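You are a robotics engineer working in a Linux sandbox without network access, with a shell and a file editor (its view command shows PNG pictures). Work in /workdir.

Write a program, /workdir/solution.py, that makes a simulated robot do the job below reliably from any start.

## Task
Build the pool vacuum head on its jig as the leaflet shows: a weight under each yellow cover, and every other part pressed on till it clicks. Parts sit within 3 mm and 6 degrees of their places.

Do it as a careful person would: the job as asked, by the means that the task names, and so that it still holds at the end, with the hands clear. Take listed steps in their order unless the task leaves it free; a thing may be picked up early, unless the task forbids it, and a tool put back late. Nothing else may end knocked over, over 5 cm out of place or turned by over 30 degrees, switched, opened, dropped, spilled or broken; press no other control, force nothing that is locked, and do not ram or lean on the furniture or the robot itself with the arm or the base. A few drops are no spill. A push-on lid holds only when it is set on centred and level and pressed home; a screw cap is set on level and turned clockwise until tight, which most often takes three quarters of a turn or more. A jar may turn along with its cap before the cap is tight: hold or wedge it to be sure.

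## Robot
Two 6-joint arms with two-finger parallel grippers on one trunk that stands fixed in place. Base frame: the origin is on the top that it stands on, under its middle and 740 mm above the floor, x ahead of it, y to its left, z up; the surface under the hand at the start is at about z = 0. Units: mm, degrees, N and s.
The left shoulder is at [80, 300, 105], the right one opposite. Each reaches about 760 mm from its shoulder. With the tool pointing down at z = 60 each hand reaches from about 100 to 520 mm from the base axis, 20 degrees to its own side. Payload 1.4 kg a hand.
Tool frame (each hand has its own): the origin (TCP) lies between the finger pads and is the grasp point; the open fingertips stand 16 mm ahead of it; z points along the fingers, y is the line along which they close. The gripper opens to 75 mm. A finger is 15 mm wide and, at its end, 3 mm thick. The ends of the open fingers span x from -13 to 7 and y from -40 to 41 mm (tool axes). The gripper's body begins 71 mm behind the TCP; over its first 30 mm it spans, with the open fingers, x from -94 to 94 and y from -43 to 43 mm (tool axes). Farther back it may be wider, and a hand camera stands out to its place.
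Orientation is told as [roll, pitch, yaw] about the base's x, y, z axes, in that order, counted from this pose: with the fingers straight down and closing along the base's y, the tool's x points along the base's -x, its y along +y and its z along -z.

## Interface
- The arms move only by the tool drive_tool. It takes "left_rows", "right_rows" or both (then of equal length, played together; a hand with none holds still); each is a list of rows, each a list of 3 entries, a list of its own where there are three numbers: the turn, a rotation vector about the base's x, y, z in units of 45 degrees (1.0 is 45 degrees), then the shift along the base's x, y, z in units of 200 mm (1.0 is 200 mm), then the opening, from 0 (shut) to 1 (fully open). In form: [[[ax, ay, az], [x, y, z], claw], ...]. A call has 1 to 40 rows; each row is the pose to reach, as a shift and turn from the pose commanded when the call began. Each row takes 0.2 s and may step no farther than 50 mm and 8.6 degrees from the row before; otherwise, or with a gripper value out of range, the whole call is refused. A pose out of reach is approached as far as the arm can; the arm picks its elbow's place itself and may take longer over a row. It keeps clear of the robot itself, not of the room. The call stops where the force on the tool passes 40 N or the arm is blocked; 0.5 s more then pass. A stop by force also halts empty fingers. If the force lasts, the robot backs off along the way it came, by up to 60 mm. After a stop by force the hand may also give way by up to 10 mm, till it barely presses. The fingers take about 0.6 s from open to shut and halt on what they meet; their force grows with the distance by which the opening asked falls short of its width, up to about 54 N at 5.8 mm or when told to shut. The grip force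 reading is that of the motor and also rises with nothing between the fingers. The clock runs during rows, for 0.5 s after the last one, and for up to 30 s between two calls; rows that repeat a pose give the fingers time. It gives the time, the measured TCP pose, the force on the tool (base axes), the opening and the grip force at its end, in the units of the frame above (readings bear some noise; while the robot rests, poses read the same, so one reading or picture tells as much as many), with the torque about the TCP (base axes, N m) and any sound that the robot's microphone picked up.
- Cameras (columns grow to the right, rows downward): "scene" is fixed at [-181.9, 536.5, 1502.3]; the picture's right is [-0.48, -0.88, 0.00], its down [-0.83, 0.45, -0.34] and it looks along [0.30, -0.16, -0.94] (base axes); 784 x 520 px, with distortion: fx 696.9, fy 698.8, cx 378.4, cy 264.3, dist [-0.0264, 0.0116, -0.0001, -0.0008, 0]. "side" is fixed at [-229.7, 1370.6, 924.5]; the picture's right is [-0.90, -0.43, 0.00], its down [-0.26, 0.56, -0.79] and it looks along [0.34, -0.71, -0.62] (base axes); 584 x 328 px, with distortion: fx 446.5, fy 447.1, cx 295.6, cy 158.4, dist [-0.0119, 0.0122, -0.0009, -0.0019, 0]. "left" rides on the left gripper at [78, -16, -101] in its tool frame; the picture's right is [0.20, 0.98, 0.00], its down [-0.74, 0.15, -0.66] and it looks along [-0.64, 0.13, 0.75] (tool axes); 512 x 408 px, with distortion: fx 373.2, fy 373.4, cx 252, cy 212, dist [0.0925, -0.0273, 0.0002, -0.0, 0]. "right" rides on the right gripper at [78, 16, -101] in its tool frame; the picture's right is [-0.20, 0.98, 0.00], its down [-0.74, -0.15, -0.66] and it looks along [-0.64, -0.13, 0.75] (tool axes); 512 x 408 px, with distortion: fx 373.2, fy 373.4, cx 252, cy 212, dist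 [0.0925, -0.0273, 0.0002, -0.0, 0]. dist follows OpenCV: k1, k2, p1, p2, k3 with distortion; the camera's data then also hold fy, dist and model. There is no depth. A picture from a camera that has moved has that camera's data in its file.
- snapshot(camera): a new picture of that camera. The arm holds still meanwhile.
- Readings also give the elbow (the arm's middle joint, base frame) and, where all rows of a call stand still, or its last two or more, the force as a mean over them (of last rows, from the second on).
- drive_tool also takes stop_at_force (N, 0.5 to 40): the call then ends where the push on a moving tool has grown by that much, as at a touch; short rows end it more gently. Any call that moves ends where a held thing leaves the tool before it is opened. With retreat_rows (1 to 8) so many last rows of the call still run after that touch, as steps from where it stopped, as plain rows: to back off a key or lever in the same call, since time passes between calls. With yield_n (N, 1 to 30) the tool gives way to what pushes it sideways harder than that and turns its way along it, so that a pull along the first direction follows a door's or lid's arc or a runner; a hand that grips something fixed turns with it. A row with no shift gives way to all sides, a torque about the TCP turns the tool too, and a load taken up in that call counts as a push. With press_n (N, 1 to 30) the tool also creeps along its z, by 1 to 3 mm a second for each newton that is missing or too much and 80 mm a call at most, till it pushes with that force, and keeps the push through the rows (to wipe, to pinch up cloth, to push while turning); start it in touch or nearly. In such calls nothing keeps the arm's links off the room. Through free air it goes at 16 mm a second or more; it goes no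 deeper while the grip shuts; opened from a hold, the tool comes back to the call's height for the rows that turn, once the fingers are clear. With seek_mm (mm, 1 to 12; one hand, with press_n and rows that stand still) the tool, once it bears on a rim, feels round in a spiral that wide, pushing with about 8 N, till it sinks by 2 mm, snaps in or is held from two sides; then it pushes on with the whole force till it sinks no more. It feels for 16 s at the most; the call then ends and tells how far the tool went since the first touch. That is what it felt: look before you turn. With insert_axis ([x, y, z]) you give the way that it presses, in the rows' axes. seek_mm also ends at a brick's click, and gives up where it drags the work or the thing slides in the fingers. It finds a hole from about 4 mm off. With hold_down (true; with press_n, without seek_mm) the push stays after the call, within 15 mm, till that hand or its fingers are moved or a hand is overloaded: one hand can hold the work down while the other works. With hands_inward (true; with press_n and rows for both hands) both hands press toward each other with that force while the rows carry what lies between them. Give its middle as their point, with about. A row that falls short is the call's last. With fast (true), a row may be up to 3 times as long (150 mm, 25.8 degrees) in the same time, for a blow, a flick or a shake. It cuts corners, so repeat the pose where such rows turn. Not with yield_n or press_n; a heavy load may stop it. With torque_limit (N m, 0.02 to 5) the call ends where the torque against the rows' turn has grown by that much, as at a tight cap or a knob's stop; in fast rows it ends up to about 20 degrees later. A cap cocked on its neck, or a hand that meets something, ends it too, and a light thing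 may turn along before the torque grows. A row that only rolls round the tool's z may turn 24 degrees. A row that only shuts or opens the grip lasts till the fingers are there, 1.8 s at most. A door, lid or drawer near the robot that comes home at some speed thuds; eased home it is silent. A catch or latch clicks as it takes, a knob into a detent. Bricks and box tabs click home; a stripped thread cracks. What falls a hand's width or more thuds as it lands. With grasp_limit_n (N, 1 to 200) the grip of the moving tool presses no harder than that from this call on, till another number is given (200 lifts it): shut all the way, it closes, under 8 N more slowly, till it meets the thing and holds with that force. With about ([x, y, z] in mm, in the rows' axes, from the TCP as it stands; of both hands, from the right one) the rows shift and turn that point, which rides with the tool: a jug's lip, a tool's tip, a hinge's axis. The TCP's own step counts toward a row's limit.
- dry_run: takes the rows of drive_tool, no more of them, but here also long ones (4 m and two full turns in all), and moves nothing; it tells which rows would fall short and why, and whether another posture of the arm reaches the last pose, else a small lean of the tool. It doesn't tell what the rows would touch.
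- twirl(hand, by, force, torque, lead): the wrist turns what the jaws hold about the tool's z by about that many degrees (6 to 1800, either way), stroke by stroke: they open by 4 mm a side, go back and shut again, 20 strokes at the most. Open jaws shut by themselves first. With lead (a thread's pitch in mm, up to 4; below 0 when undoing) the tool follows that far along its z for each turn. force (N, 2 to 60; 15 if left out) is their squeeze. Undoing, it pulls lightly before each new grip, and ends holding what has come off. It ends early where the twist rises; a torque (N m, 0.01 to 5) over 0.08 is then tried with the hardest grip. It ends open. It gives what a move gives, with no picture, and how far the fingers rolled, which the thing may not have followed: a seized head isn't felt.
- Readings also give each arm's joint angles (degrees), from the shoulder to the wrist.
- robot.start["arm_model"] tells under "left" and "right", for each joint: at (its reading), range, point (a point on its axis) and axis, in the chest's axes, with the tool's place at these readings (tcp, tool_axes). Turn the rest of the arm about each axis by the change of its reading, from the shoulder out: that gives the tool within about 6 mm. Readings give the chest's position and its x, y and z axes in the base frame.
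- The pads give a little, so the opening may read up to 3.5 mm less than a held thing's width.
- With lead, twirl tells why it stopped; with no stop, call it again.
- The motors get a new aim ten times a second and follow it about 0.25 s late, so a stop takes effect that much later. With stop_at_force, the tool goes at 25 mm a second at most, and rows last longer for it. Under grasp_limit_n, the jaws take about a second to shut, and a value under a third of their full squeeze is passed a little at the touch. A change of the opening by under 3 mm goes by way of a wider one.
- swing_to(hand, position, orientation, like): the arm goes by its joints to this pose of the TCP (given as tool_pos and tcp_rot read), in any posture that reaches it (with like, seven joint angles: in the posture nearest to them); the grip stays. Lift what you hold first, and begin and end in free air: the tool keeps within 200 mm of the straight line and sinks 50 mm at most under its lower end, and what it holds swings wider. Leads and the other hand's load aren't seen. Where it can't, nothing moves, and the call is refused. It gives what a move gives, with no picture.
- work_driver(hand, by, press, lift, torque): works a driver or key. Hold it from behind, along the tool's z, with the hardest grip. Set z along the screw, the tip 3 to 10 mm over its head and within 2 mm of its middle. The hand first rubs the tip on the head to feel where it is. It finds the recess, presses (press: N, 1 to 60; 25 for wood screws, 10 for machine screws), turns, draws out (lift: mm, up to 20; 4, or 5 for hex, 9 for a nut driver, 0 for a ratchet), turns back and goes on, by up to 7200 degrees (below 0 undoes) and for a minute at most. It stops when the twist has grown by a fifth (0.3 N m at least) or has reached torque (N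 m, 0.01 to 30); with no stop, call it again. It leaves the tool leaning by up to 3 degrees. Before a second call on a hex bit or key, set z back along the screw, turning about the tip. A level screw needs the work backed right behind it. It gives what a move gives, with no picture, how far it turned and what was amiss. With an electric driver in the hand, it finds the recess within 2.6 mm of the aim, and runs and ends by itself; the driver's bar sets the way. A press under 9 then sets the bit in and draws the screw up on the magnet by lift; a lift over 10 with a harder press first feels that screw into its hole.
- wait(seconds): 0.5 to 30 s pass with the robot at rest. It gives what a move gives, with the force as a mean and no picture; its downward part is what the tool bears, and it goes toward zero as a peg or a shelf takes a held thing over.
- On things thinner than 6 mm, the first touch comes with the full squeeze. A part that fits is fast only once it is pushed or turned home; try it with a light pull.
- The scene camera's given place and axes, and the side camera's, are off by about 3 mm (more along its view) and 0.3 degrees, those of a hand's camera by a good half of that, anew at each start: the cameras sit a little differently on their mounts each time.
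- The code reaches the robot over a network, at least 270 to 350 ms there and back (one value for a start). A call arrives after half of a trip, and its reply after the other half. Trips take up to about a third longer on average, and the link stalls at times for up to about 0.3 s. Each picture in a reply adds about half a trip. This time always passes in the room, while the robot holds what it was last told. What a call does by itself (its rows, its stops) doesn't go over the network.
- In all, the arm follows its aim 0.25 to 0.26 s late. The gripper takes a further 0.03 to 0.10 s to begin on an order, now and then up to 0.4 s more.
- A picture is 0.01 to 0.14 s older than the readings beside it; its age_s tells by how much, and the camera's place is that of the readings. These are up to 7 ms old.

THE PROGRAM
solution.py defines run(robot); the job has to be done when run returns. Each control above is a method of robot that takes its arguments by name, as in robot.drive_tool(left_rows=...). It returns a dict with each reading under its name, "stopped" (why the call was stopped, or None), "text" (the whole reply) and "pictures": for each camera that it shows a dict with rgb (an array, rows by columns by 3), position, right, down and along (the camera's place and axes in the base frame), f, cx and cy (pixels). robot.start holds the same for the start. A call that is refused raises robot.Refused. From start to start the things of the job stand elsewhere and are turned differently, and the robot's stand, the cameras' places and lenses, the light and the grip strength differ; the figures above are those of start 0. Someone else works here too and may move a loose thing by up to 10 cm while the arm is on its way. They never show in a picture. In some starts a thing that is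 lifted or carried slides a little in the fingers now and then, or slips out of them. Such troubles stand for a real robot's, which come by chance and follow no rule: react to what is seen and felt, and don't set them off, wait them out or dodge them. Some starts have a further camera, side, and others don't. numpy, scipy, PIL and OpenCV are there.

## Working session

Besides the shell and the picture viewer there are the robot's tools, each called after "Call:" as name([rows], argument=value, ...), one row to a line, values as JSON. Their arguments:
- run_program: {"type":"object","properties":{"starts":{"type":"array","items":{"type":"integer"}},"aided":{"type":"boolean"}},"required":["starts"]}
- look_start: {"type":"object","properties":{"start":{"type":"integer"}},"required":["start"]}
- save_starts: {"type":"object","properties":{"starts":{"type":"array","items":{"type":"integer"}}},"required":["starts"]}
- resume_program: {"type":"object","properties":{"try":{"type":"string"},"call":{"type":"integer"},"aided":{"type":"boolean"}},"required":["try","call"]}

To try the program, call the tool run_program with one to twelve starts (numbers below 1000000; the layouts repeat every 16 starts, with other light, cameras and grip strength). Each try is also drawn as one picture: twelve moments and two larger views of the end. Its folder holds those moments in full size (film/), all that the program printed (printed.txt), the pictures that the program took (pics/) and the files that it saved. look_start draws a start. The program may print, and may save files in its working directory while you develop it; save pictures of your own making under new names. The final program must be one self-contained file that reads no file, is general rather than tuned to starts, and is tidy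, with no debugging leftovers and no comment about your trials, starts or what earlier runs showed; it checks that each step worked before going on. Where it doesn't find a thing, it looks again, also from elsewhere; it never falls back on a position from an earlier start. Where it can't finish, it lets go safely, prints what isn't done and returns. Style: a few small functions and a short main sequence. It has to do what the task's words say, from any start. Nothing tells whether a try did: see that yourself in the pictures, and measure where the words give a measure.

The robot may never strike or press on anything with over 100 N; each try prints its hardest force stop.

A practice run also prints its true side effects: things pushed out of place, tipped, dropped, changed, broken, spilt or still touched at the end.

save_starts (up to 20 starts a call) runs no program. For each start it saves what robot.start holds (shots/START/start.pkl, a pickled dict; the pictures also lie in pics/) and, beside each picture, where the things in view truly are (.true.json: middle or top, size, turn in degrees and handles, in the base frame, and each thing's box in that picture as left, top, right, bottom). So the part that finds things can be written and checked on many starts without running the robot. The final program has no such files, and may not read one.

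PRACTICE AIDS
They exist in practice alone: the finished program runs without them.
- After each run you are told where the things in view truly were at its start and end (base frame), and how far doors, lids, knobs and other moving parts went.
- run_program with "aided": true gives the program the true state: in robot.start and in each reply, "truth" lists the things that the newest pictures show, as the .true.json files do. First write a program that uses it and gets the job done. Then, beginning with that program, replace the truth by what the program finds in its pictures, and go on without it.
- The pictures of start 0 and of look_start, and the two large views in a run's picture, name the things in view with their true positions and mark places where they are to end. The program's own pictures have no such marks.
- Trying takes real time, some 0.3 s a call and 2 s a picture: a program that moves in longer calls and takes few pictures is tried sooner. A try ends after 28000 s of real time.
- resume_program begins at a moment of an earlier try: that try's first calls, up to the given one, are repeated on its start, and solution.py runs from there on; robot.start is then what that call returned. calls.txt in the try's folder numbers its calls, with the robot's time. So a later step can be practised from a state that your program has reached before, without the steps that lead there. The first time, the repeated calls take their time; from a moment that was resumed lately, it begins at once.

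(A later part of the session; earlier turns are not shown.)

```bash
cd /workdir; cat src/p5.py
```

```text
# ---------------------------------------------------------------- the arm

BASE = shift(60, 300, 105)
LIMITS = np.array([[-148, -88, 27, -88, 2, -118], [173, 118, 175, 88, 178, 118]])
FLANGE = shift(-44, 0, -166.3) @ DOWN
MOUNT = nudge([77.7, -16.2, -100.8, -34.3, -27.97, 74.69])
MASSES = (1.47, [0, 0, 132]), (.98, [125, 0, 51]), (.47, [5, 0, -44]), (.4, [5, 0, -5]), (.7, [-7, 0, -75])
GIVE = .05, .06, .6, .6  # degrees that joints two to five bend under 1 N m


class Setback(Exception):
    """A step that did not work, and may be tried again."""


def links(q):
    """Frames of the upper arm, forearm, wrist, knuckle, hand and tool at these joint angles."""
    q = np.moveaxis(q, -1, 0)
    upper = BASE @ turn(z=-q[0]) @ shift(x=20) @ turn(y=q[1])
    fore = upper @ shift(z=264) @ turn(y=q[2] - 90)
    wrist = fore @ shift(245, 0, 60) @ turn(y=q[3] - 90)
    knuckle = wrist @ shift(z=-74) @ turn(x=q[4] - 90)
    hand = knuckle @ turn(z=q[5])
    return upper, fore, wrist, knuckle, hand, hand @ FLANGE


def forward(q):
    return links(q)[-1]


def inverse(T):
    """Joint angles for a tool pose. Out of reach, the arm comes out stretched toward it."""
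    hand = inv(BASE) @ T @ inv(FLANGE)
    x, y, z = np.moveaxis(hand[..., :3, 3], -1, 0)
    azimuth = np.arctan2(y, x)
    R = turn(z=-np.degrees(azimuth)) @ hand
    pitch = np.arctan2(R[..., 0, 2], R[..., 2, 2])
    out, up = np.hypot(x, y) - 20 + 74 * np.sin(pitch), z + 74 * np.cos(pitch)
    upper, fore = 264, np.hypot(245, 60)
    bend = np.arccos(np.clip((out ** 2 + up ** 2 - upper ** 2 - fore ** 2) / (2 * upper * fore), -1, .9984))
    shoulder = np.arctan2(out, up) - np.arctan2(fore * np.sin(bend), upper + fore * np.cos(bend))
    elbow = bend + np.arctan2(60, 245)
    return np.degrees(np.stack([-azimuth, shoulder, elbow, pitch - shoulder - elbow + np.pi,
                                np.arccos(np.clip(R[..., 1, 2], -1, 1)), np.arctan2(R[..., 1, 0], R[..., 1, 1])], -1))


def camera_room(frames):
    """How much nearer to the upper arm the drive would let the hand camera come."""
    camera = (inv(frames[0]) @ frames[-1] @ [90, -16, -112, 1])[..., :3]
    camera[..., 2] -= np.clip(camera[..., 2], -60, 264)
    return norm((camera - [0, 10, 0]) * [1, .8, 1], axis=-1) - 58


def leeway(q):
    """How many degrees a posture is from what the arm cannot do."""
    return np.minimum(np.minimum(q - LIMITS[0], LIMITS[1] - q).min(-1), camera_room(links(q)) / 1.5)


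def within_limits(q, elbow=LIMITS[0, 2] + 2):
    """The nearest posture that is allowed. The elbow stays bent: a straight arm sways and misreads forces."""
    q = q + np.multiply.outer(np.maximum(elbow - q[..., 2], 0), [0, -.49, 1, -.51, 0, 0])
    return np.clip(q, LIMITS[0] + 2, LIMITS[1] - 2)


def sag(q):
    """How far the joints bend under the arm's weight, unseen by the motors."""
    frames, bends = links(q), np.zeros(q.shape)
    for joint, give in enumerate(GIVE):
        frame = frames[joint]
        moment = sum(mass * ((link @ [*at, 1])[..., :3] - frame[..., :3, 3])
                     for link, (mass, at) in zip(frames[joint:], MASSES[joint:]))
        bends[..., joint + 1] = give * 9.81e-3 * np.cross(moment, frame[..., :3, 0 if joint == 3 else 1])[..., 2]
    return bends


def between(postures, step):
    """Postures along straight joint moves, no more than a step apart."""
    return np.concatenate([np.linspace(a, b, int(abs(b - a).max() / step) + 2)[1:] for a, b in zip(postures, postures[1:])])


class Calibration:
    """Errors of the arm's stand (6), of its joints (5) and of the hand camera's mount (6)."""
    USUAL = np.array([0, 0, 0, 0, .7, 0, 0, 0, -2.4, 0, 0, 0, 0, 0, 0, 0, 0])
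    SPREAD = np.array([10, 10, 2, .5, .5, 2, .5, .5, 1.5, 2, 2, 1.3, 1.3, 1.3, .15, .15, .15])

    def __init__(self, errors=USUAL):
        self.stand = BASE @ nudge(errors[:6]) @ inv(BASE)
        self.offsets = np.r_[0, errors[6:11]]
        self.mount = nudge(errors[11:]) @ MOUNT

    def tool(self, q):
        return self.stand @ forward(q + self.offsets + sag(q))

    def joints(self, T):
        q = inverse(inv(self.stand) @ T)
        return q - self.offsets - sag(q)

    @classmethod
    def solve(cls, sights):
        """From pairs of joint readings and the camera's true pose."""
        joints, cameras = map(np.array, zip(*sights))

        def misfit(errors):
            trial = cls(errors)
            misses = twist(inv(trial.tool(joints)) @ cameras @ inv(trial.mount)) / [.5, .5, .5, .18, .18, .18]
            return np.r_[misses.ravel(), (errors - cls.USUAL) / cls.SPREAD]
        return cls(least_squares(misfit, cls.USUAL, loss='soft_l1').x)


FINGER = np.array([box(x, y, (z,)) for x, y, z in (((-1.8, 5.5), (0, 3.3), 16), ((-16.7, 7.2), (0, 4.2), 0),
                                                  ((-37.8, 8.1), (1.3, 10.4), -24), ((-62.7, 6.5), (3, 23.3), -50))])
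FINGER_DOTS = np.concatenate([np.linspace(a, b, 3, endpoint=False) for a, b in zip(FINGER, FINGER[1:])])
FINGER_DOTS = np.concatenate([FINGER_DOTS, (FINGER_DOTS[:, :2] + FINGER_DOTS[:, 2:]) / 2], 1).reshape(-1, 3)
HAND_DOTS = np.r_[list(product(range(-95, 1, 19), range(-45, 46, 18), (-53, -100))),
                  lathe((30, -130), (30, -165), (30, -195), facets=8) - [44, 0, 0],
                  apply(MOUNT, box(26, 26, (-25, 1))), [[20, -8, -90], [40, -12, -90]]]
LINK_DOTS = (np.linspace([0, 0, 140], [0, 0, 264], 3), np.linspace([40, 0, 60], [245, 0, 60], 5),
             np.array([[0, 0, -40], [0, 0, -74]]))
ROBOT = Shape((BLACK, lathe((60, 0), (60, 60), (40, 150))), (BLACK, lathe((35, 0), (35, 700))),
              (BLACK, box((-20, 480), (-400, -245), (0, 450))), (BLACK, box(78, 202, (0, 8)) + [60, -300, 0]),
              (BLACK, box(78, 202, (0, 8)) + [60, 300, 0]), (BLACK, lathe((48, 0), (52, 140)) + [60, 300, 0]))


@lru_cache(maxsize=None)
def fingers(gap):
    return Shape(*[(BLACK, (np.r_[a, b] + [0, gap / 2, 0]) * [1, side, 1])
                   for side in (1, -1) for a, b in zip(FINGER, FINGER[1:])])


class Arm:
    """The left arm. Its reading and command are poses as the motors know them; tool is the true pose."""

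    def __init__(self, robot):
        self.robot, self.calibration = robot, Calibration()
        self.note(robot.start)
        self.command, self.lead, self.purpose = self.reading, np.zeros(3), []
        self.opening, self.held, self.held_width = 75, None, 0
        self.clicked, self.catches = False, 0

    def note(self, reply):
        roll, pitch, yaw = reply['left_tcp_rot']
        self.reading = shift(*reply['left_tool_pos']) @ turn(z=yaw) @ turn(y=pitch) @ turn(x=roll) @ DOWN
        self.gap = reply['left_finger_gap']

    @property
    def joints(self):
        return inverse(self.reading)

    @property
    def tool(self):
        return self.calibration.tool(self.joints)

    def reaches(self, T):
        return apart(self.calibration.tool(within_limits(self.calibration.joints(T))), T) < 1.5

    def steps_to(self, poses):
        return np.c_[twist(poses @ inv(self.command))[:, 3:], (poses - self.command)[:, :3, 3]]

    def rows(self, poses, openings=None):
        return [[(step[:3] / 45).tolist(), (step[3:] / 200).tolist(), float(np.clip(opening / 75, 0, 1))]
                for step, opening in zip(self.steps_to(np.array(poses)), openings or repeat(self.opening))]

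    def allowed(self, postures):
        """Whether the drive, which keeps the arm clear of the robot, would let it reach the last of these postures."""
        way = between([self.joints, *postures], 15)
        with suppress(self.robot.Refused):
            return f' {len(way)} (row' not in self.robot.dry_run(left_rows=self.rows(forward(way)))['text']
        return True

    def play(self, poses, openings=None):
        """One call of the drive. A stop, a row that falls short or a lost part is a setback."""
        try:
            reply = self.robot.drive_tool(left_rows=self.rows(poses, openings))
        except self.robot.Refused as why:
            raise Setback(why) from why
        self.note(reply)
        for sound in re.findall('snap|pop', str(reply.get('heard'))):
            self.clicked = sound == 'snap'
            self.catches += 1 if self.clicked else -1
        short = any('out of reach' in key for key in reply)
        self.command = self.reading if reply['stopped'] or short else poses[-1]
        trouble = reply['stopped'] or (short and apart(self.reading, poses[-1]) > 20 and 'the arm falls short')
        if self.held and self.gap < self.held_width - 6:
            self.held, trouble = None, f'the {self.held.kind.name} slipped out'
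        if trouble:
            raise Setback(trouble)

    def follow(self, postures):
        """Joint moves from posture to posture."""
        self.lead = np.zeros(3)
        path = forward(between([inverse(self.command), *postures], .25))
        while len(path):
            steps = self.steps_to(path)
            moves = np.diff(steps, axis=0, prepend=0)
            rows = np.cumsum(np.maximum(norm(moves[:, :3], axis=1) / 7.5, norm(moves[:, 3:], axis=1) / 42).clip(.025))
            count = np.argmax(np.r_[(rows > 38) | (norm(steps[:, :3], axis=1) > 160), True])
            length = rows[count - 1]
            marks = length - np.r_[np.linspace(length, 0, int(length) + 2)[1:-1], .2].clip(0, length)
            self.play(path[[*np.searchsorted(rows, marks), count - 1]])
            path = path[count:]

    def move(self, T, stride=12):
        """Straight to a true pose; gives what the readings show to be missing."""
        aim = forward(within_limits(self.calibration.joints(T)))
        step = self.steps_to(forward(within_limits(inverse(shift(*self.lead) @ aim[None]))))[0]
        count = int(max(norm(step[:3]) / 5, norm(step[3:]) / stride)) + 1
        self.play([shift(*step[3:] * k / count) @ self.command @ turn(*self.command[:3, :3].T @ step[:3] * k / count)
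                   for k in range(1, count + 1)])
        return (aim - self.reading)[:3, 3]

    def settle(self, T, tolerance=.7):
        """Moves to a pose, and lets the command lead by as much as the soft joints trail, unless the hand is blocked."""
        miss = np.full(3, np.inf)
        for _ in range(5):
            before, miss = miss, self.move(T)
            if norm(miss * [1, 1, .6]) < tolerance or norm(miss) > max(4, .8 * norm(before)):
                break
            self.lead = np.clip(self.lead + .7 * miss, -5, 5)
        return miss

    def set_jaws(self, *openings):
        self.opening = min(openings[-1], 75)
        self.play([self.command] * len(openings), openings)

    def look(self):
        """The hand camera's picture, once the hand has come to rest."""
        for _ in range(3):
            camera = Camera(self.robot.snapshot(camera='left')['pictures']['left'])
            before, self.reading = self.reading, camera.pose @ inv(MOUNT)
            if apart(before, self.reading) < 1.5 and angle(before, self.reading) < .5:
                break
        camera.pose = self.tool @ self.calibration.mount
        camera.screens = [(fingers(round(self.gap)), self.tool)]
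        camera.blind[360:] = 1
        return camera

    def look_from(self, name):
        """A fixed camera's picture, blind to the robot."""
        camera = Camera(self.robot.snapshot(camera=name)['pictures'][name])
        for _, body, _ in ROBOT.solids:
            camera.blind_to(np.concatenate(body.points + box(8, 8, (0,))[:, None]))
        frames = links(self.joints)
        for frame, dots in zip(frames, (np.r_[LINK_DOTS[0], [[0, 0, 0]]], *LINK_DOTS[1:])):
            camera.blind_to(apply(frame, np.concatenate(dots + box(84, 84, 84)[:, None])))
        camera.blind_to(apply(frames[-1], np.r_[HAND_DOTS, fingers(75).points]))
        return camera

    def clearance(self, q, opening, relief, margin):
        """How far the arm and its load pass over a relief that is widened by a margin."""
        frames, tool = links(q), self.calibration.tool(q)
        finger = FINGER_DOTS + np.multiply.outer(opening, [[0, .5, 0]])
        groups = [(apply(tool, np.concatenate([finger, finger * [1, -1, 1]], -2)), 2, .5), (apply(tool, HAND_DOTS), 12, 3),
                  *[(apply(frame, dots), 40, 38) for frame, dots in zip(frames, LINK_DOTS)]]
        if self.held and margin > 0:
            groups.append((apply(tool @ self.held.pose, self.held.kind.shape.points), 2, 0))
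        heights = [(dots[..., 2] - relief.at(dots, radius + margin)).min(-1) - below for dots, radius, below in groups]
        return np.min([*heights, camera_room(frames) + margin], 0)
```

```bash
cd /workdir; cat src/p6.py
```

```text
# ---------------------------------------------------------------- what is known of the bench

class Bench:
    """The plate and the parts; also where a part was looked for in vain, and tool poses that failed."""

    def __init__(self, camera, plate):
        self.plate = plate
        *boards, self.leaflet = [(shape, find_flat(camera, shape, plate @ shift(*usual, -PLATE_TOP)))
                                 for shape, usual in BESIDE_JIG]
        self.fixtures = [(PLATE, plate), (JIG, plate), *boards]
        self.ground = Relief(self.fixtures)
        self.room = Relief([self.leaflet, (WALL, plate), (ROBOT, ORIGIN)], self.ground)
        self.loose, self.seated, self.ghosts, self.shunned, self.first_picture = [], [], [], [], camera

    def things(self, without=None):
        return [(part.kind.shape, part.pose) for part in self.loose + self.seated if part is not without]

    def relief(self, without=None):
        return Relief(self.things(without), self.room)

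    def relief_by(self, part):
        """The relief for taking a part. Where that seems sunk into the table, the hand is higher than it is thought to be."""
        relief = self.relief(part)
        relief.heights += np.clip(apply(part.pose, part.kind.shape.points)[:, 2].min(), -5, 0)
        return relief

    def around(self, X, without=None):
        """The plate, first, and whatever else may show beside something at X."""
        return self.fixtures + [(shape, Y) for shape, Y in self.things(without) if apart(X, Y) < 220]

    def parts(self, kind):
        return [part for part in self.loose if part.kind is kind]

    def vacant(self):
        """(kind, seat on the plate) of what is still to be fitted, in the leaflet's order."""
        return [(kind, shift(*seat)) for kind in KINDS for seat in kind.seats
                if not any(part.kind is kind and apart(part.pose, self.plate @ shift(*seat)) < 1 for part in self.seated)]

    def missing(self, kind):
        return len(kind.seats) - sum(part.kind is kind for part in self.loose + self.seated)

    def on_plate(self, part):
        return (abs(apply(inv(self.plate) @ part.pose, part.kind.shape.points)[:, :2]) < [88, 178]).all(1).any()

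    def astray(self, part):
        """Whether a part cannot stay where it is: on the plate, or a wheel on its side, which may roll away."""
        return self.on_plate(part) or (part.kind is WHEEL and abs(part.pose[2, 1]) > .5)

    def dismiss(self, part):
        """Drops a loose part that is not to be had where it was found."""
        self.loose.remove(part)
        self.ghosts += [part] * (part.found is not None)

    def forget_moved(self, camera):
        """Drops the loose parts at whose place the scene camera's picture differs from its last one,
        and the weights in whose pocket it shows the blue plate."""
        for part in self.loose[:]:
            moved = changed(part.picture or camera, camera, part)
            if moved:
                self.loose.remove(part)
            elif moved is not None:
                part.picture = camera
        for part in self.seated[:]:
            top = apply(part.pose, box(30, 10, (7,)))
            blue = tints(camera.colours(camera.project(top[None])))[1] < -.5
            if part.kind is WEIGHT and blue[0, camera.shows(top)].sum() > 2:
                self.seated.remove(part)

    def take_stock(self, camera, before=None, wanted=None):
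        """Adds the likeliest finds in a picture for the parts that are missing. Each vain look tells against a find.
        The cuff has precedence, since its dark bore looks like the handle; a good find of the wanted kind ousts others."""
        camera.blind_to(apply(self.leaflet[1], np.r_[LEAFLET.points, box((0, 180), 424, (0,))]))
        camera.blind_to(box((-300, -55), (-300, 1000), (0,)))
        finds = list(detect(camera, self.plate, self.ground, list(filter(self.missing, KINDS)), before))
        for part, ghost in product(finds, self.ghosts):
            part.likeness -= .13 * (ghost.kind is part.kind and apart(ghost.found, part.pose) < 15)
        for part in sorted(finds, key=lambda part: -part.likeness - .2 * (part.kind is CUFF)):
            if part.kind is wanted and part.likeness > .6:
                self.loose = [other for other in self.loose if other.kind is wanted or not overlap(camera, part, other)]
            if (part.likeness > part.kind.least and self.missing(part.kind)
                    and not any(overlap(camera, part, other) for other in self.loose + self.seated)):
                self.loose.append(part)

    def free_spots(self, kind, without=None, count=3):
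        """Bare places on the table that have room for a part, within easy reach and well apart."""
        bearings, radii = np.arange(-55, 95, 3), np.arange(230, 440, 15)
        places = (BASE @ turn(z=bearings)[:, None] @ shift(radii, 0, -BASE[2, 3])).reshape(-1, 4, 4)
        relief, spots = self.relief(without), []
        room = sum(relief.at(places[:, :3, 3], int(kind.shape.radius) + extra) < 1 for extra in (8, 24, 44))
        merit = room - abs(apart(places, BASE) - 370) / 400 - np.exp(-places[:, 0, 3] / 80)
        for index in np.argsort(-merit):
            if room[index] and all(apart(places[index], spot) > 70 for spot in spots):
                spots.append(shift(*places[index, :3, 3]))
        return spots[:count]

    def resting_poses(self, kind, without=None):
        """Poses in which a part could be put down on the table."""
        poses = [spot @ shift(z=kind.height(rest)) @ turn(z=yaw) @ rest for spot in self.free_spots(kind, without)
                 for rest, yaws in (*kind.rests[:kind.steady], *kind.rolled) for yaw in yaws]
        return np.reshape(poses, (-1, 4, 4))


# ---------------------------------------------------------------- planning

HOVER = 45     # the hand comes straight down from this height to wherever it takes or leaves a part
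REGRASP = 14   # what it costs to put a part down and take it anew
CRAMPED = 60   # and to work where the hand may brush against something
SKEWS = [(0, yaw) for yaw in (0, -13, 13, -26, 26)]  # lean and yaw that the closing jaws take out of a part
WHEEL_SKEWS = list(product((0, -10, -19, -27), (0, -8, 8, -16, 16)))
TUCKED = inverse(shift(360, 300, 220) @ turn(y=-35) @ DOWN)[1:]
LOOKOUTS = np.r_[-140, inverse(shift(460, 300, 220) @ turn(y=-35) @ DOWN)[1:]], np.r_[45, TUCKED]


def tightness(arm, relief, q, widths, tolerance):
    """What it costs that there is little room around the hand in these postures."""
    costs, tight = np.zeros(len(q)), np.arange(len(q))
    for slack, margin, cost in (20, 8, 1.5), (14, 2, 6.5), (8, 0, CRAMPED), (3, -2, np.inf):
        if len(tight):
            room = arm.clearance(q[tight], np.minimum(widths[tight] + slack, 75), relief, margin)
            tight = tight[room < min(margin, 0) - tolerance]
            costs[tight] = cost
    return costs


def effort(arm, bench, relief, tools, widths, tolerance=0):
    """What it costs to come down to each tool pose with a part of that width; infinite where that cannot be."""
    costs, widths = np.full(tools.shape[:-2], np.inf), np.broadcast_to(widths, tools.shape[:-2])
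    able = (tools[..., 2, 2] < -.4) & (abs(tools[..., 2, 1]) < .45) & (widths < 72)
    if able.any():
        q = arm.calibration.joints(tools[able])
        over = raised(q, HOVER)
        fine = (leeway(q) > 3) & (apart(forward(over), shift(z=HOVER) @ forward(q)) < 16)
        able[able.copy()], q, over = fine, q[fine], over[fine]
    if able.any():
        costs[able] = tightness(arm, relief, q, widths[able], tolerance)
        fine = np.isfinite(costs[able])
        able[able.copy()], q, over = fine, q[fine], over[fine]
    if able.any():
        T = tools[able]
        blocked = np.where(arm.clearance(over, np.minimum(widths[able] + 8, 75), relief, .5) < -3, np.inf, 0)
        strain = abs(q[:, 5]) / 100 + np.exp((46 - q[:, 2]) / 7) + 6 * np.exp(-leeway(q) / 10) + 4 * np.exp(-leeway(over) / 4)
        slant = 4 * np.arccos(-T[:, 2, 2].clip(-1, 1)) + 10 * abs(T[:, 2, 1])
        failed = sum(12 * np.exp(-(norm((T - bad)[:, :2, 3], axis=1) / 20) ** 2 - (angle(T, bad) / 15) ** 2)
                     for bad in bench.shunned)
        costs[able] += blocked + strain + slant + failed
    return costs


def skewed(X, skew, tool):
    """X, turned by a rotation vector about the point that a tool pinches."""
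    pivot = shift(*np.moveaxis(tool @ [0, 0, 11, 1], -1, 0)[:3])
    return pivot @ turn(*skew) @ inv(pivot) @ X


def grip_costs(arm, bench, relief, kind, X, skew=(0, 0, 0), coarse=False):
    """The cost and the tool's pose of each grip on a part at X."""
    twins = kind.twins[::3 if coarse and len(kind.twins) > 4 else 1]
    tools = X @ twins[:, None] @ np.array([grip.pose for grip in kind.grips])
    tools = skewed(tools, skew, tools)
    costs = effort(arm, bench, relief, tools, [grip.width + norm(skew) / 2 for grip in kind.grips])
    costs[(tools @ [0, 0, 16, 1])[..., 2] + HOVER - 10 < apply(X, kind.shape.points)[:, 2].max()] = np.inf
    best = costs.argmin(0), np.arange(len(kind.grips))
    return costs[best] + [grip.cost / 2 for grip in kind.grips], tools[best]


@dataclass
class Move:
    cost: float
    part: Part
    grip: Grip
    tool: np.ndarray
    skew: np.ndarray  # rotation vector by which the closing jaws turn the part
    onward: np.ndarray
    stops: np.ndarray

    @property
    def stop(self):
        """Where the part is put down on the way, or None."""
        return None if self.stops is None else self.stops[self.part.kind.grips.index(self.grip)]

    @property
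    def width(self):
        return self.grip.width + norm(self.skew) / 2


def best_pick(arm, bench, part, onward, stops=None):
    """The best way to take a part, given for each grip what it costs from there on and where it stops.
    On its way to the table a part may be taken askew, and a wheel also leaning."""
    moves, relief, rolling = [], bench.relief_by(part), unit(np.cross([0, 0, 1], part.pose[:3, 1]))[:2]
    rolling *= np.sign(rolling @ (part.pose - BASE)[:2, 3])
    for lean, yaw in [(0, 0)] if stops is None else WHEEL_SKEWS if part.kind is WHEEL else SKEWS:
        skew, extra = np.r_[lean * rolling, yaw], abs(yaw) / 2 + abs(lean) / 2
        if all(move.cost > onward.min() + extra for move in moves) or not moves:
            costs, tools = grip_costs(arm, bench, relief, part.kind, part.pose, skew)
            g = (costs + onward).argmin()
            moves.append(Move(costs[g] + onward[g] + extra, part, part.kind.grips[g], tools[g], skew, onward, stops))
    return min(moves, key=lambda move: move.cost)


def plan(arm, bench, parts, seat, aside=False):
    """The best first move on the way of one of the parts to a seat; aside, it is one to the table."""
    kind, only = parts[0].kind, parts[0] if len(parts) == 1 else None
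    relief = bench.relief(only)
    direct = grip_costs(arm, bench, bench.room if aside else relief, kind, seat)[0]
    direct[[not grip.suits_seat for grip in kind.grips]] = np.inf
    moves = [best_pick(arm, bench, part, direct + (np.inf if aside else 0)) for part in parts]
    if min(move.cost for move in moves) > REGRASP + 4 and len(poses := bench.resting_poses(kind, None if aside else only)):
        resting, onward = np.array([grip_costs(arm, bench, relief, kind, X, coarse=True)[0] for X in poses]), direct
        for _ in range(3):
            via = resting + REGRASP + (resting + onward).min(1, keepdims=True)
            onward = np.minimum(direct, via.min(0))
        moves += [best_pick(arm, bench, part, via.min(0), poses[via.argmin(0)]) for part in parts]
    return min(moves, key=lambda move: move.cost)


def next_move(arm, bench, kind, seat):
    """Takes stray parts first, from the farthest on, and clears away what keeps the hand from the parts or from their seat."""
    def aside(part):
        return plan(arm, bench, [part], bench.plate @ shift(*part.kind.seats[-1]), aside=True)

    def distance(other):
        return min(apart(other.pose, X) for X in (seat, *[part.pose for part in parts]))

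    def cost_without(other):
        bench.loose.remove(other)
        cost = plan(arm, bench, parts, seat).cost
        bench.loose.append(other)
        return cost

    parts = bench.parts(kind)
    for part in sorted(filter(bench.astray, bench.loose), key=lambda part: -apart(part.pose, BASE)):
        move = plan(arm, bench, [part], seat) if part.kind is kind else aside(part)
        if move.cost < (np.inf if bench.on_plate(part) else 2 * CRAMPED):
            return move
    best = plan(arm, bench, parts, seat)
    if best.cost > CRAMPED:
        near = [other for other in sorted(bench.loose, key=distance) if other not in parts and distance(other) < 220]
        eased = {other: cost_without(other) for other in near}
        for other in sorted(eased, key=eased.get):
            if eased[other] < best.cost - 25 and (move := aside(other)).cost < best.cost:
                return move
    return best


def raised(q, height):
    """The posture with the hand that much higher, as nearly as the joints allow."""
    return within_limits(inverse(shift(z=height) @ forward(q)), np.minimum(q[..., 2], 42)) if height else q


def travel(arm, bench, goal):
    """Goes to a posture by the shortest way that passes well clear of everything."""
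    start, relief, best = arm.joints, bench.relief(), (np.inf, None, None)
    opening = arm.gap if arm.held else arm.opening
    ends = [[raised(q, height) for height in (0, 45, 100, 170)] for q in (start, goal)]
    ways = [[start, a, b, goal] for a, b in product(*ends)]
    ways += [[start, a, np.r_[a[0], bent], np.r_[b[0], bent], b, goal]
             for a, b in product(*ends) for bent in (a[1:], b[1:], TUCKED)]
    for way in sorted(ways, key=lambda way: len(between(way, 1.5))):
        q = between(way, 1.5)
        if len(q) > best[0]:
            break
        near, wide = (arm.clearance(q, opening, relief, margin) for margin in (.5, 22))
        cost = len(q) + 15 * np.clip(1 - wide / 22, 0, 1).sum() + 300 * (near < 0).sum()
        if cost < best[0]:
            best = cost, way, near
    _, way, near = best
    if near.min() < min(-3, near[0] - 3):
        raise Setback('no free way')
    arm.follow(way[1:])


def viewpoint(arm, bench, target, distance):
    """A posture from which the hand camera looks down steeply on a point, from about this distance; or None."""
    azimuth = np.degrees(np.arctan2(*(target - BASE[:3, 3])[1::-1]))
    choices = product(range(-60, 31, 10), range(-40, 41, 10), range(-110, 111, 20), (1, 1.2, 1.5, 1.9))
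    pitch, roll, spin, farther = np.array(list(choices)).T
    turns = turn(z=azimuth) @ turn(y=pitch) @ turn(x=roll) @ turn(z=spin) @ DOWN
    cameras = turns @ MOUNT
    lines = cameras[:, :3, :3] @ unit(np.array([0, -.2, 1]))
    q = arm.calibration.joints(shift(*(target - distance * farther[:, None] * lines - cameras[:, :3, 3]).T) @ turns)
    costs = abs(lines[:, 2] + .87) + farther / 4 + np.exp((28 - q[:, 2]) / 10) + abs(roll) / 400 + abs(spin) / 2000
    able, relief = np.flatnonzero(leeway(q) > 5), bench.relief()
    able = able[arm.clearance(q[able], 75, relief, 14) > 15]
    if not len(able):
        return None
    costs[able] += .3 * (arm.clearance(q[able], 75, relief, 50) < 0)
    return q[able[costs[able].argmin()]]
```

```bash
cd /workdir; cat src/p7.py
```

```text
# ---------------------------------------------------------------- looking

# x, y, z from the plate's middle, yaw, pitch, roll
PLATE_VIEWS = ((0, -20, 110, 0, 3, 0), (-20, 100, 100, 75, 10, 0), (0, -60, 90, 60, 10, -5), (20, -60, 120, -10, -12, 10),
               (5, -110, 100, -70, 20, 5), (-10, 20, 100, -75, 22, -4), (0, 130, 100, -50, 15, 0), (10, 60, 80, 20, 10, -12))


def belief_along(frame, X, *spreads):
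    """A belief about X whose spreads are given along the axes of another frame."""
    axes = np.kron(np.eye(2), frame[:3, :3].T @ X[:3, :3])
    return axes.T @ belief(*spreads) @ axes


def find_bench(arm):
    """Lifts the arm out of the scene camera's way, and finds the plate and what lies around it."""
    arm.follow([np.r_[arm.joints[0], TUCKED]])
    for lookout in LOOKOUTS * 2:
        arm.follow([lookout])
        camera = arm.look_from('scene')
        plate = find_plate(camera, shift(300, 350, PLATE_TOP), 210)
        plate, score = fit(camera, PLATE, plate, belief(10, 10, .1, .1, .1, 3), [(JIG, plate)], (5, 3, 2))
        if score > .3:
            bench = Bench(camera, plate)
            bench.take_stock(camera, bench.first_picture)
            return bench
    raise Setback('the base plate was not found')


def sight_camera(arm, bench):
    """The hand camera's true pose, from a picture of the plate."""
    camera = arm.look()
    for _, finger, _ in fingers(75).solids:
        camera.blind_to(apply(arm.tool, finger.points))
    seen = find_plate(camera, bench.plate, 45)
    seen, score = fit(camera, PLATE, seen, belief(20, 20, 8, 3, 3, 5), [(JIG, seen), *bench.things()], (20, *FROM_AFAR))
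    if score <= .45:
        raise Setback('the plate is not seen well')
    return bench.plate @ inv(seen) @ camera.pose


def calibrate(arm, bench):
    """Learns from views of the plate where the hand truly is."""
    sights = []
    for x, y, z, yaw, pitch, roll in PLATE_VIEWS:
        q = arm.calibration.joints(shift(*bench.plate[:3, 3] + [x, y, z]) @ turn(z=yaw) @ turn(y=pitch) @ turn(x=roll) @ DOWN)
        if leeway(q) < 2 or arm.clearance(q, 75, bench.relief(), 22) < 15:
            continue
        with suppress(Setback):
            travel(arm, bench, q)
            camera = sight_camera(arm, bench)
            sights.append((arm.joints, camera))
            arm.calibration = Calibration.solve(sights)
    if len(sights) < 3:
        raise Setback('too few clear views of the plate')


def measure(arm, bench, part):
    """Corrects a loose part's pose by the hand camera: finely if that has seen it there, else by a search."""
    camera, kind = arm.look(), part.kind

    def best_fit(guesses, *spreads):
        fits = [fit(camera, kind.shape, X, belief_along(ORIGIN, X, *spreads), bench.around(X, part), FROM_AFAR)
                for X in guesses]
        return max(fits, key=lambda found: found[1] - apart(found[0], part.pose) / 200)

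    X, score = part.pose, 0
    if part.measured:
        across = (0, 0), (-4, 0), (4, 0), (0, -4), (0, 4)
        X, score = best_fit([shift(*camera.pose[:3, :2] @ step) @ part.pose for step in across], 1.2, 1.2, 1.2, 1.5, 1.5, 2)
    if score < .55:
        finds = search(camera, kind, part.pose[:3, 3], 18 + kind.shape.radius / 2, bench.ground)[:3]
        guesses, rolls = [part.pose] + [Y for _, Y in finds], (0, -35, 35) if kind is HANDLE else (0,)
        found = best_fit([Y @ turn(z=roll) for Y in guesses for roll in rolls], 10, 10, 3, 4, 4, 10)
        if found[1] > score + .1:
            X, score = found
    if score < (.3 if kind is HANDLE and X[2, 2] < .9 else .33 if part.measured or kind is WHEEL else .43):
        bench.dismiss(part)
        raise Setback(f'the {kind.name} is not where it was seen')
    part.pose, part.measured = kind.twin(X, part.pose), True


def face(arm, bench, target, distance):
    """Points the hand camera at a place, if it can."""
    q = viewpoint(arm, bench, target, distance)
    if q is not None:
        arm.opening = 75
        travel(arm, bench, q)
    return q is not None


def inspect(arm, bench, part):
    """Has a close look at a part, unless it had one; tells whether it did."""
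    if not part.measured and face(arm, bench, part.pose[:3, 3], 150 + 1.7 * part.kind.shape.radius):
        measure(arm, bench, part)
        return True
    return False


def sweep(arm, bench, kind):
    """Goes over the bench with the hand camera till a close look shows a part of this kind."""
    for azimuth, radius in product((60, 35, 10, -15, -40, -65, 85), (260, 400, 560)):
        with suppress(Setback):
            if face(arm, bench, apply(BASE @ turn(z=azimuth), [radius, 0, -90]), 320):
                bench.take_stock(arm.look(), wanted=kind)
            if any(inspect(arm, bench, part) for part in bench.parts(kind)):
                return
    bench.ghosts.clear()


def survey(arm, bench):
    """Brings the bench up to date, looking from elsewhere as long as parts are missing."""
    travel(arm, bench, LOOKOUTS[0])
    camera = arm.look_from('scene')
    bench.forget_moved(camera)
    bench.take_stock(camera, bench.first_picture)
    if any(map(bench.missing, KINDS)):
        travel(arm, bench, LOOKOUTS[1])
        bench.take_stock(arm.look_from('scene'))
    kind, _ = bench.vacant()[0]
    if not bench.parts(kind):
        sweep(arm, bench, kind)
    for part in bench.loose:
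        if part.kind is HANDLE or bench.on_plate(part):
            inspect(arm, bench, part)


def choose(arm, bench, kind, seat):
    """The next move. Before it takes a roundabout way or gives up, it has a close look at the parts in question."""
    while bench.parts(kind):
        move = next_move(arm, bench, kind, seat)
        if move.cost < np.inf and bench.astray(move.part):
            return move
        hindered = move.cost > CRAMPED or move.part.kind is not kind
        doubtful = [move.part, *bench.parts(kind)] if hindered else [] if move.stop is None else [move.part]
        if not any(inspect(arm, bench, part) for part in doubtful):
            if move.cost < np.inf:
                return move
            for part in set(doubtful):
                if not part.measured:
                    bench.dismiss(part)
                part.measured = False
            raise Setback(f'no way to take a {kind.name} to its seat')
    raise Setback(f'no {kind.name} found')


def sight_held(arm, bench, camera):
    """Corrects the held part's pose, as it may have slid in the fingers; tells whether it is seen well."""
    held, tool = arm.held, arm.tool
    shape, scenery = held.kind.shape, bench.around(tool)

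    def fit_slid(x, z, swing):
        X = tool @ shift(x, 0, z + 11) @ turn(y=swing) @ shift(z=-11) @ held.pose
        return fit(camera, shape, X, belief_along(tool, X, 5, 1.2, 5, 2.5, 8, 2.5), scenery, FROM_AFAR)

    X = tool @ held.pose
    X, score = fit(camera, shape, X, belief_along(tool, X, .7, .7, .5, .7, .5, .7), scenery, (5, 3, 2))
    slides = product((0, -9, 9), (0, -7, 7), (0, -16, 16)) if score < .5 else [(0, 0, 0)]
    slid = max((fit_slid(*slide) for slide in slides), key=lambda found: found[1])
    if slid[1] > score + .08:
        X, score = slid
    if score > .3:
        held.pose = inv(tool) @ X
    return score > .3


def sight_plate(bench, camera, kind, X):
    """The plate's pose in a picture that also shows a part at X, and how well it fits."""
    return fit(camera, PLATE, bench.plate, belief(4, 4, 3, 1, 1, 1.5), [(kind.shape, X), *bench.around(X)[1:]], FROM_AFAR)


def seen_seated(arm, bench, part, seat):
    """Whether the hand camera shows a part in its seat."""
    camera = arm.look()
    X, score = fit(camera, part.kind.shape, part.pose, belief(4, 4, 3, 4, 4, 4), bench.around(part.pose, part))
    seat = sight_plate(bench, camera, part.kind, X)[0] @ seat
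    return score > .3 and apart(X, seat) < 2.6 and angle(part.kind.twin(X, seat), seat) < (6 if part.kind.clicks else 3.5)


def review(arm, bench):
    """If fewer catches clicked than parts are fitted, those that two looks show out of their seats count as loose."""
    fitted = [part for part in bench.seated if part.kind.clicks]
    for part in fitted if arm.catches < len(fitted) else []:
        if all(face(arm, bench, part.pose[:3, 3], distance) and not seen_seated(arm, bench, part, inv(bench.plate) @ part.pose)
               for distance in (170, 220)):
            bench.seated.remove(part)
            bench.loose.append(part)
    arm.catches = sum(part.kind.clicks for part in bench.seated)


def sight_seat(arm, bench):
    """Finds the held part and the plate in one picture; corrects the one's pose and gives the other's."""
    camera = arm.look()
    seen = sight_held(arm, bench, camera)
    plate, score = sight_plate(bench, camera, arm.held.kind, arm.tool @ arm.held.pose)
    if not seen or score < .3:
        raise Setback(f'the {arm.held.kind.name} or its seat is not seen well')
    return plate


# ---------------------------------------------------------------- handling

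def hover(arm, bench, tool):
    arm.purpose = [tool]
    travel(arm, bench, raised(arm.calibration.joints(tool), HOVER))


def widest_opening(arm, relief, tool, width):
    q, openings = arm.calibration.joints(tool), np.minimum(width + np.array([24, 16, 8, 5]), 75)
    free = (opening for margin in (2, 0) for opening in openings[:3] if arm.clearance(q, opening, relief, margin) > 0)
    return next(free, openings[3])


def prepare(arm, bench, move):
    """Plans a move anew for the part as it is known now, and sets the opening. Near the arm's base, the drive has to agree."""
    for _ in range(20):
        move = best_pick(arm, bench, move.part, move.onward, move.stops)
        if move.cost == np.inf:
            break
        arm.opening = widest_opening(arm, bench.relief_by(move.part), move.tool, move.width)
        q = arm.calibration.joints(move.tool)
        if apart(move.tool, BASE) > 210 or arm.allowed([raised(q, 150), raised(q, HOVER), q]):
            return move
        bench.shunned.append(move.tool)
    raise Setback(f'the {move.part.kind.name} cannot be taken as it lies')


def close_in(arm, bench, move):
    """Brings the fingertips just over a part and looks, till it is where it was thought to be; gives the final move."""
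    part, planned_for = move.part, None
    for attempt in range(4):
        if planned_for is None:
            move, planned_for = prepare(arm, bench, move), part.pose
            hover(arm, bench, move.tool)
            over = shift(z=apply(part.pose, part.kind.shape.points)[:, 2].max() + 8 - apply(move.tool, [0, 0, 16])[2])
        arm.settle(over @ move.tool, 1)
        before = part.pose
        measure(arm, bench, part)
        move.tool = part.pose @ inv(before) @ move.tool
        if not arm.reaches(move.tool) or apart(planned_for, part.pose) > 15 or angle(planned_for, part.pose) > 20:
            planned_for = None
        elif apart(before, part.pose) < 4 + 2 * attempt:
            arm.settle(over @ move.tool, 1)
            return move
    raise Setback(f'the {part.kind.name} lies otherwise than it seemed')


def pick(arm, bench, move):
    """Takes a part after two looks at it, and gives the move as it turned out."""
    part, name = move.part, move.part.kind.name
    move = prepare(arm, bench, move)
    if (move.tool @ MOUNT)[2, 2] < -.53:
        hover(arm, bench, move.tool)
        measure(arm, bench, part)
    else:
        inspect(arm, bench, part)
    move = close_in(arm, bench, move)
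    if norm(arm.settle(move.tool)) > 4:
        raise Setback(f'the fingers do not get down beside the {name}')
    arm.set_jaws(*np.arange(arm.opening - 4, move.grip.width - 4, -4), 0)
    if not move.grip.width - 5 < arm.gap < move.width + 4:
        bench.dismiss(part)
        raise Setback(f'the fingers missed the {name}')
    bench.loose.remove(part)
    pose = inv(arm.tool) @ skewed(part.pose, move.skew, arm.tool)
    arm.held, arm.held_width = Part(part.kind, shift(y=(inv(move.grip.pose) - pose)[1, 3]) @ pose), arm.gap
    arm.move(shift(z=HOVER) @ arm.tool)
    return move


def landing(arm, bench, poses, steadiness=0, upright=0):
    """The best tool pose that brings the held part to one of these poses.
    Steadiness is the cost of a degree from the present turn, upright that of a degree of tilt."""
    twins = arm.held.kind.twins[::3 if len(poses) > 1 and len(arm.held.kind.twins) > 4 else 1]
    tools = (np.reshape(poses, (-1, 1, 4, 4)) @ twins @ inv(arm.held.pose)).reshape(-1, 4, 4)
    relief = bench.relief()
    roomy, brushing = (effort(arm, bench, relief, tools, min(arm.gap, 70), tolerance) for tolerance in (0, 3))
    tilts = np.degrees(np.arccos(-tools[:, 2, 2].clip(-1, 1)))
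    costs = np.minimum(roomy, brushing + 15) + steadiness * angle(tools, arm.tool) + upright * tilts
    if not np.isfinite(costs).any():
        raise Setback(f'the {arm.held.kind.name} cannot be placed as it is held')
    return tools[costs.argmin()]


def lower(arm, goal, height, lag):
    """Goes down from a height over the goal till a click, or till the hand stays this far behind; gives the height aimed at."""
    while not arm.clicked and height > -12:
        height -= 1.5
        miss = arm.move(shift(z=height) @ goal)
        if -miss[2] > lag:
            break
        if height > arm.held.kind.entry:
            arm.lead += np.clip(.7 * miss, -1, 1) * [1, 1, .5]
    return height


def wiggle(arm):
    """Feels round in a small spiral, so that a part that bears on a rim slips in."""
    arm.play([shift(k / 9 * np.cos(k), k / 9 * np.sin(k)) @ arm.command for k in range(1, 23)] + [arm.command])


def let_go(arm, bench):
    """Opens gently and rises; gives the part that was left."""
    part, arm.held = Part(arm.held.kind, arm.tool @ arm.held.pose), None
    arm.set_jaws(arm.gap - 1, arm.gap + 3, widest_opening(arm, bench.relief(), arm.tool, arm.gap + 2))
    arm.move(shift(z=HOVER) @ arm.tool)
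    return part


def put_down(arm, bench, poses):
    hover(arm, bench, landing(arm, bench, poses))
    sight_held(arm, bench, arm.look())
    goal = landing(arm, bench, poses, .1)
    if angle(goal, arm.tool) > 10 or apart(goal, arm.tool) > HOVER + 20:
        hover(arm, bench, goal)
    arm.settle(shift(z=7) @ goal, 1)
    arm.clicked = False
    arm.move(shift(z=lower(arm, goal, 7, 1.8) + 1.5) @ goal)
    bench.loose.append(let_go(arm, bench))


def line_up(arm, bench, seat):
    """Brings the held part just over its seat till two looks agree; gives the tool pose that seats it."""
    plate = sight_seat(arm, bench)
    goal = plate @ inv(bench.plate) @ landing(arm, bench, [bench.plate @ seat], .1, upright=.6)
    if angle(goal, arm.tool) > 10:
        hover(arm, bench, goal)
    for _ in range(4):
        arm.settle(shift(z=arm.held.kind.entry + 7) @ goal, 1)
        goals = sight_seat(arm, bench) @ seat @ arm.held.kind.twins @ inv(arm.held.pose)
        before, goal = goal, goals[angle(goals, goal).argmin()]
        if norm((goal - before)[:2, 3]) < 1.5 and angle(goal, before) < 2.5:
            break
    return goal


def press_home(arm, goal):
    """Lowers the held part into its seat, rim by rim; tells whether it clicked or, if it has no catch, sank."""
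    kind = arm.held.kind
    arm.clicked, height = False, kind.entry + 7
    for _ in range(3):
        height = lower(arm, goal, height, 2.8 if kind.clicks else 2)
        if not arm.clicked:
            wiggle(arm)
        *off, proud = (arm.tool - goal)[:3, 3]
        if arm.clicked or proud < 9 or proud > height + 2:
            break
    if not kind.clicks:
        return proud < 2.6 and norm(off) < 3
    lower(arm, goal, height, 7 if proud < 9 else 4)
    return arm.clicked


def insert(arm, bench, seat):
    kind = arm.held.kind
    hover(arm, bench, landing(arm, bench, [bench.plate @ seat], upright=.6))
    for _ in range(3):
        goal = line_up(arm, bench, seat)
        if press_home(arm, goal):
            arm.move(shift(z=-2 if kind.clicks else 0) @ arm.tool)
            part = let_go(arm, bench)
            if not (arm.clicked if kind.clicks else seen_seated(arm, bench, part, seat)):
                bench.loose.append(part)
                raise Setback(f'the {kind.name} does not sit in its seat')
            bench.seated.append(Part(kind, bench.plate @ seat))
            return
        arm.move(shift(z=kind.entry + 15) @ goal)
    raise Setback(f'the {kind.name} does not go home')


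def recover(arm, bench):
    """Lifts the hand, and puts down what it holds: steadily if it can, else as it hangs."""
    bench.shunned += arm.purpose
    with suppress(Setback):
        if not arm.held and not arm.opening:
            arm.set_jaws(arm.gap + 10)
        arm.move(shift(z=HOVER) @ arm.tool)
    with suppress(Setback):
        if arm.held:
            put_down(arm, bench, bench.resting_poses(arm.held.kind))
    with suppress(Setback):
        if arm.held:
            kind, hanging = arm.held.kind, DOWN @ shift(*-arm.held.pose[:3, 3]) @ arm.held.pose
            put_down(arm, bench, [spot @ shift(z=kind.height(hanging) + 8) @ hanging for spot in bench.free_spots(kind)])


# ---------------------------------------------------------------- the job

def advance(arm, bench):
    """One move: a part to the next seat, or to the table on its way there."""
    if arm.held:
        raise Setback(f'the {arm.held.kind.name} is still in the hand')
    arm.purpose = []
    survey(arm, bench)
    kind, seat = bench.vacant()[0]
    move = pick(arm, bench, choose(arm, bench, kind, bench.plate @ seat))
    if move.stop is None:
        insert(arm, bench, seat)
        review(arm, bench)
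    else:
        put_down(arm, bench, [move.stop])


def assemble(arm, bench):
    """Goes on till all seats are filled, or thirty moves in a row have filled none."""
    best = idle = 0
    while bench.vacant() and idle < 30:
        try:
            advance(arm, bench)
        except Setback as why:
            print(f'Trying again: {why}.')
            recover(arm, bench)
        best, idle = (len(bench.seated), 0) if len(bench.seated) > best else (best, idle + 1)


def run(robot):
    arm = Arm(robot)
    try:
        bench = find_bench(arm)
        calibrate(arm, bench)
    except Setback as why:
        print(f'Nothing is built: {why}.')
        return
    assemble(arm, bench)
    with suppress(Setback):
        travel(arm, bench, LOOKOUTS[0])
    left = Counter(kind.name for kind, _ in bench.vacant())
    undone = ', '.join(f'{count} x {name}' for name, count in left.items())
    print(f'Not fitted: {undone}.' if undone else 'The vacuum head is built.')
```

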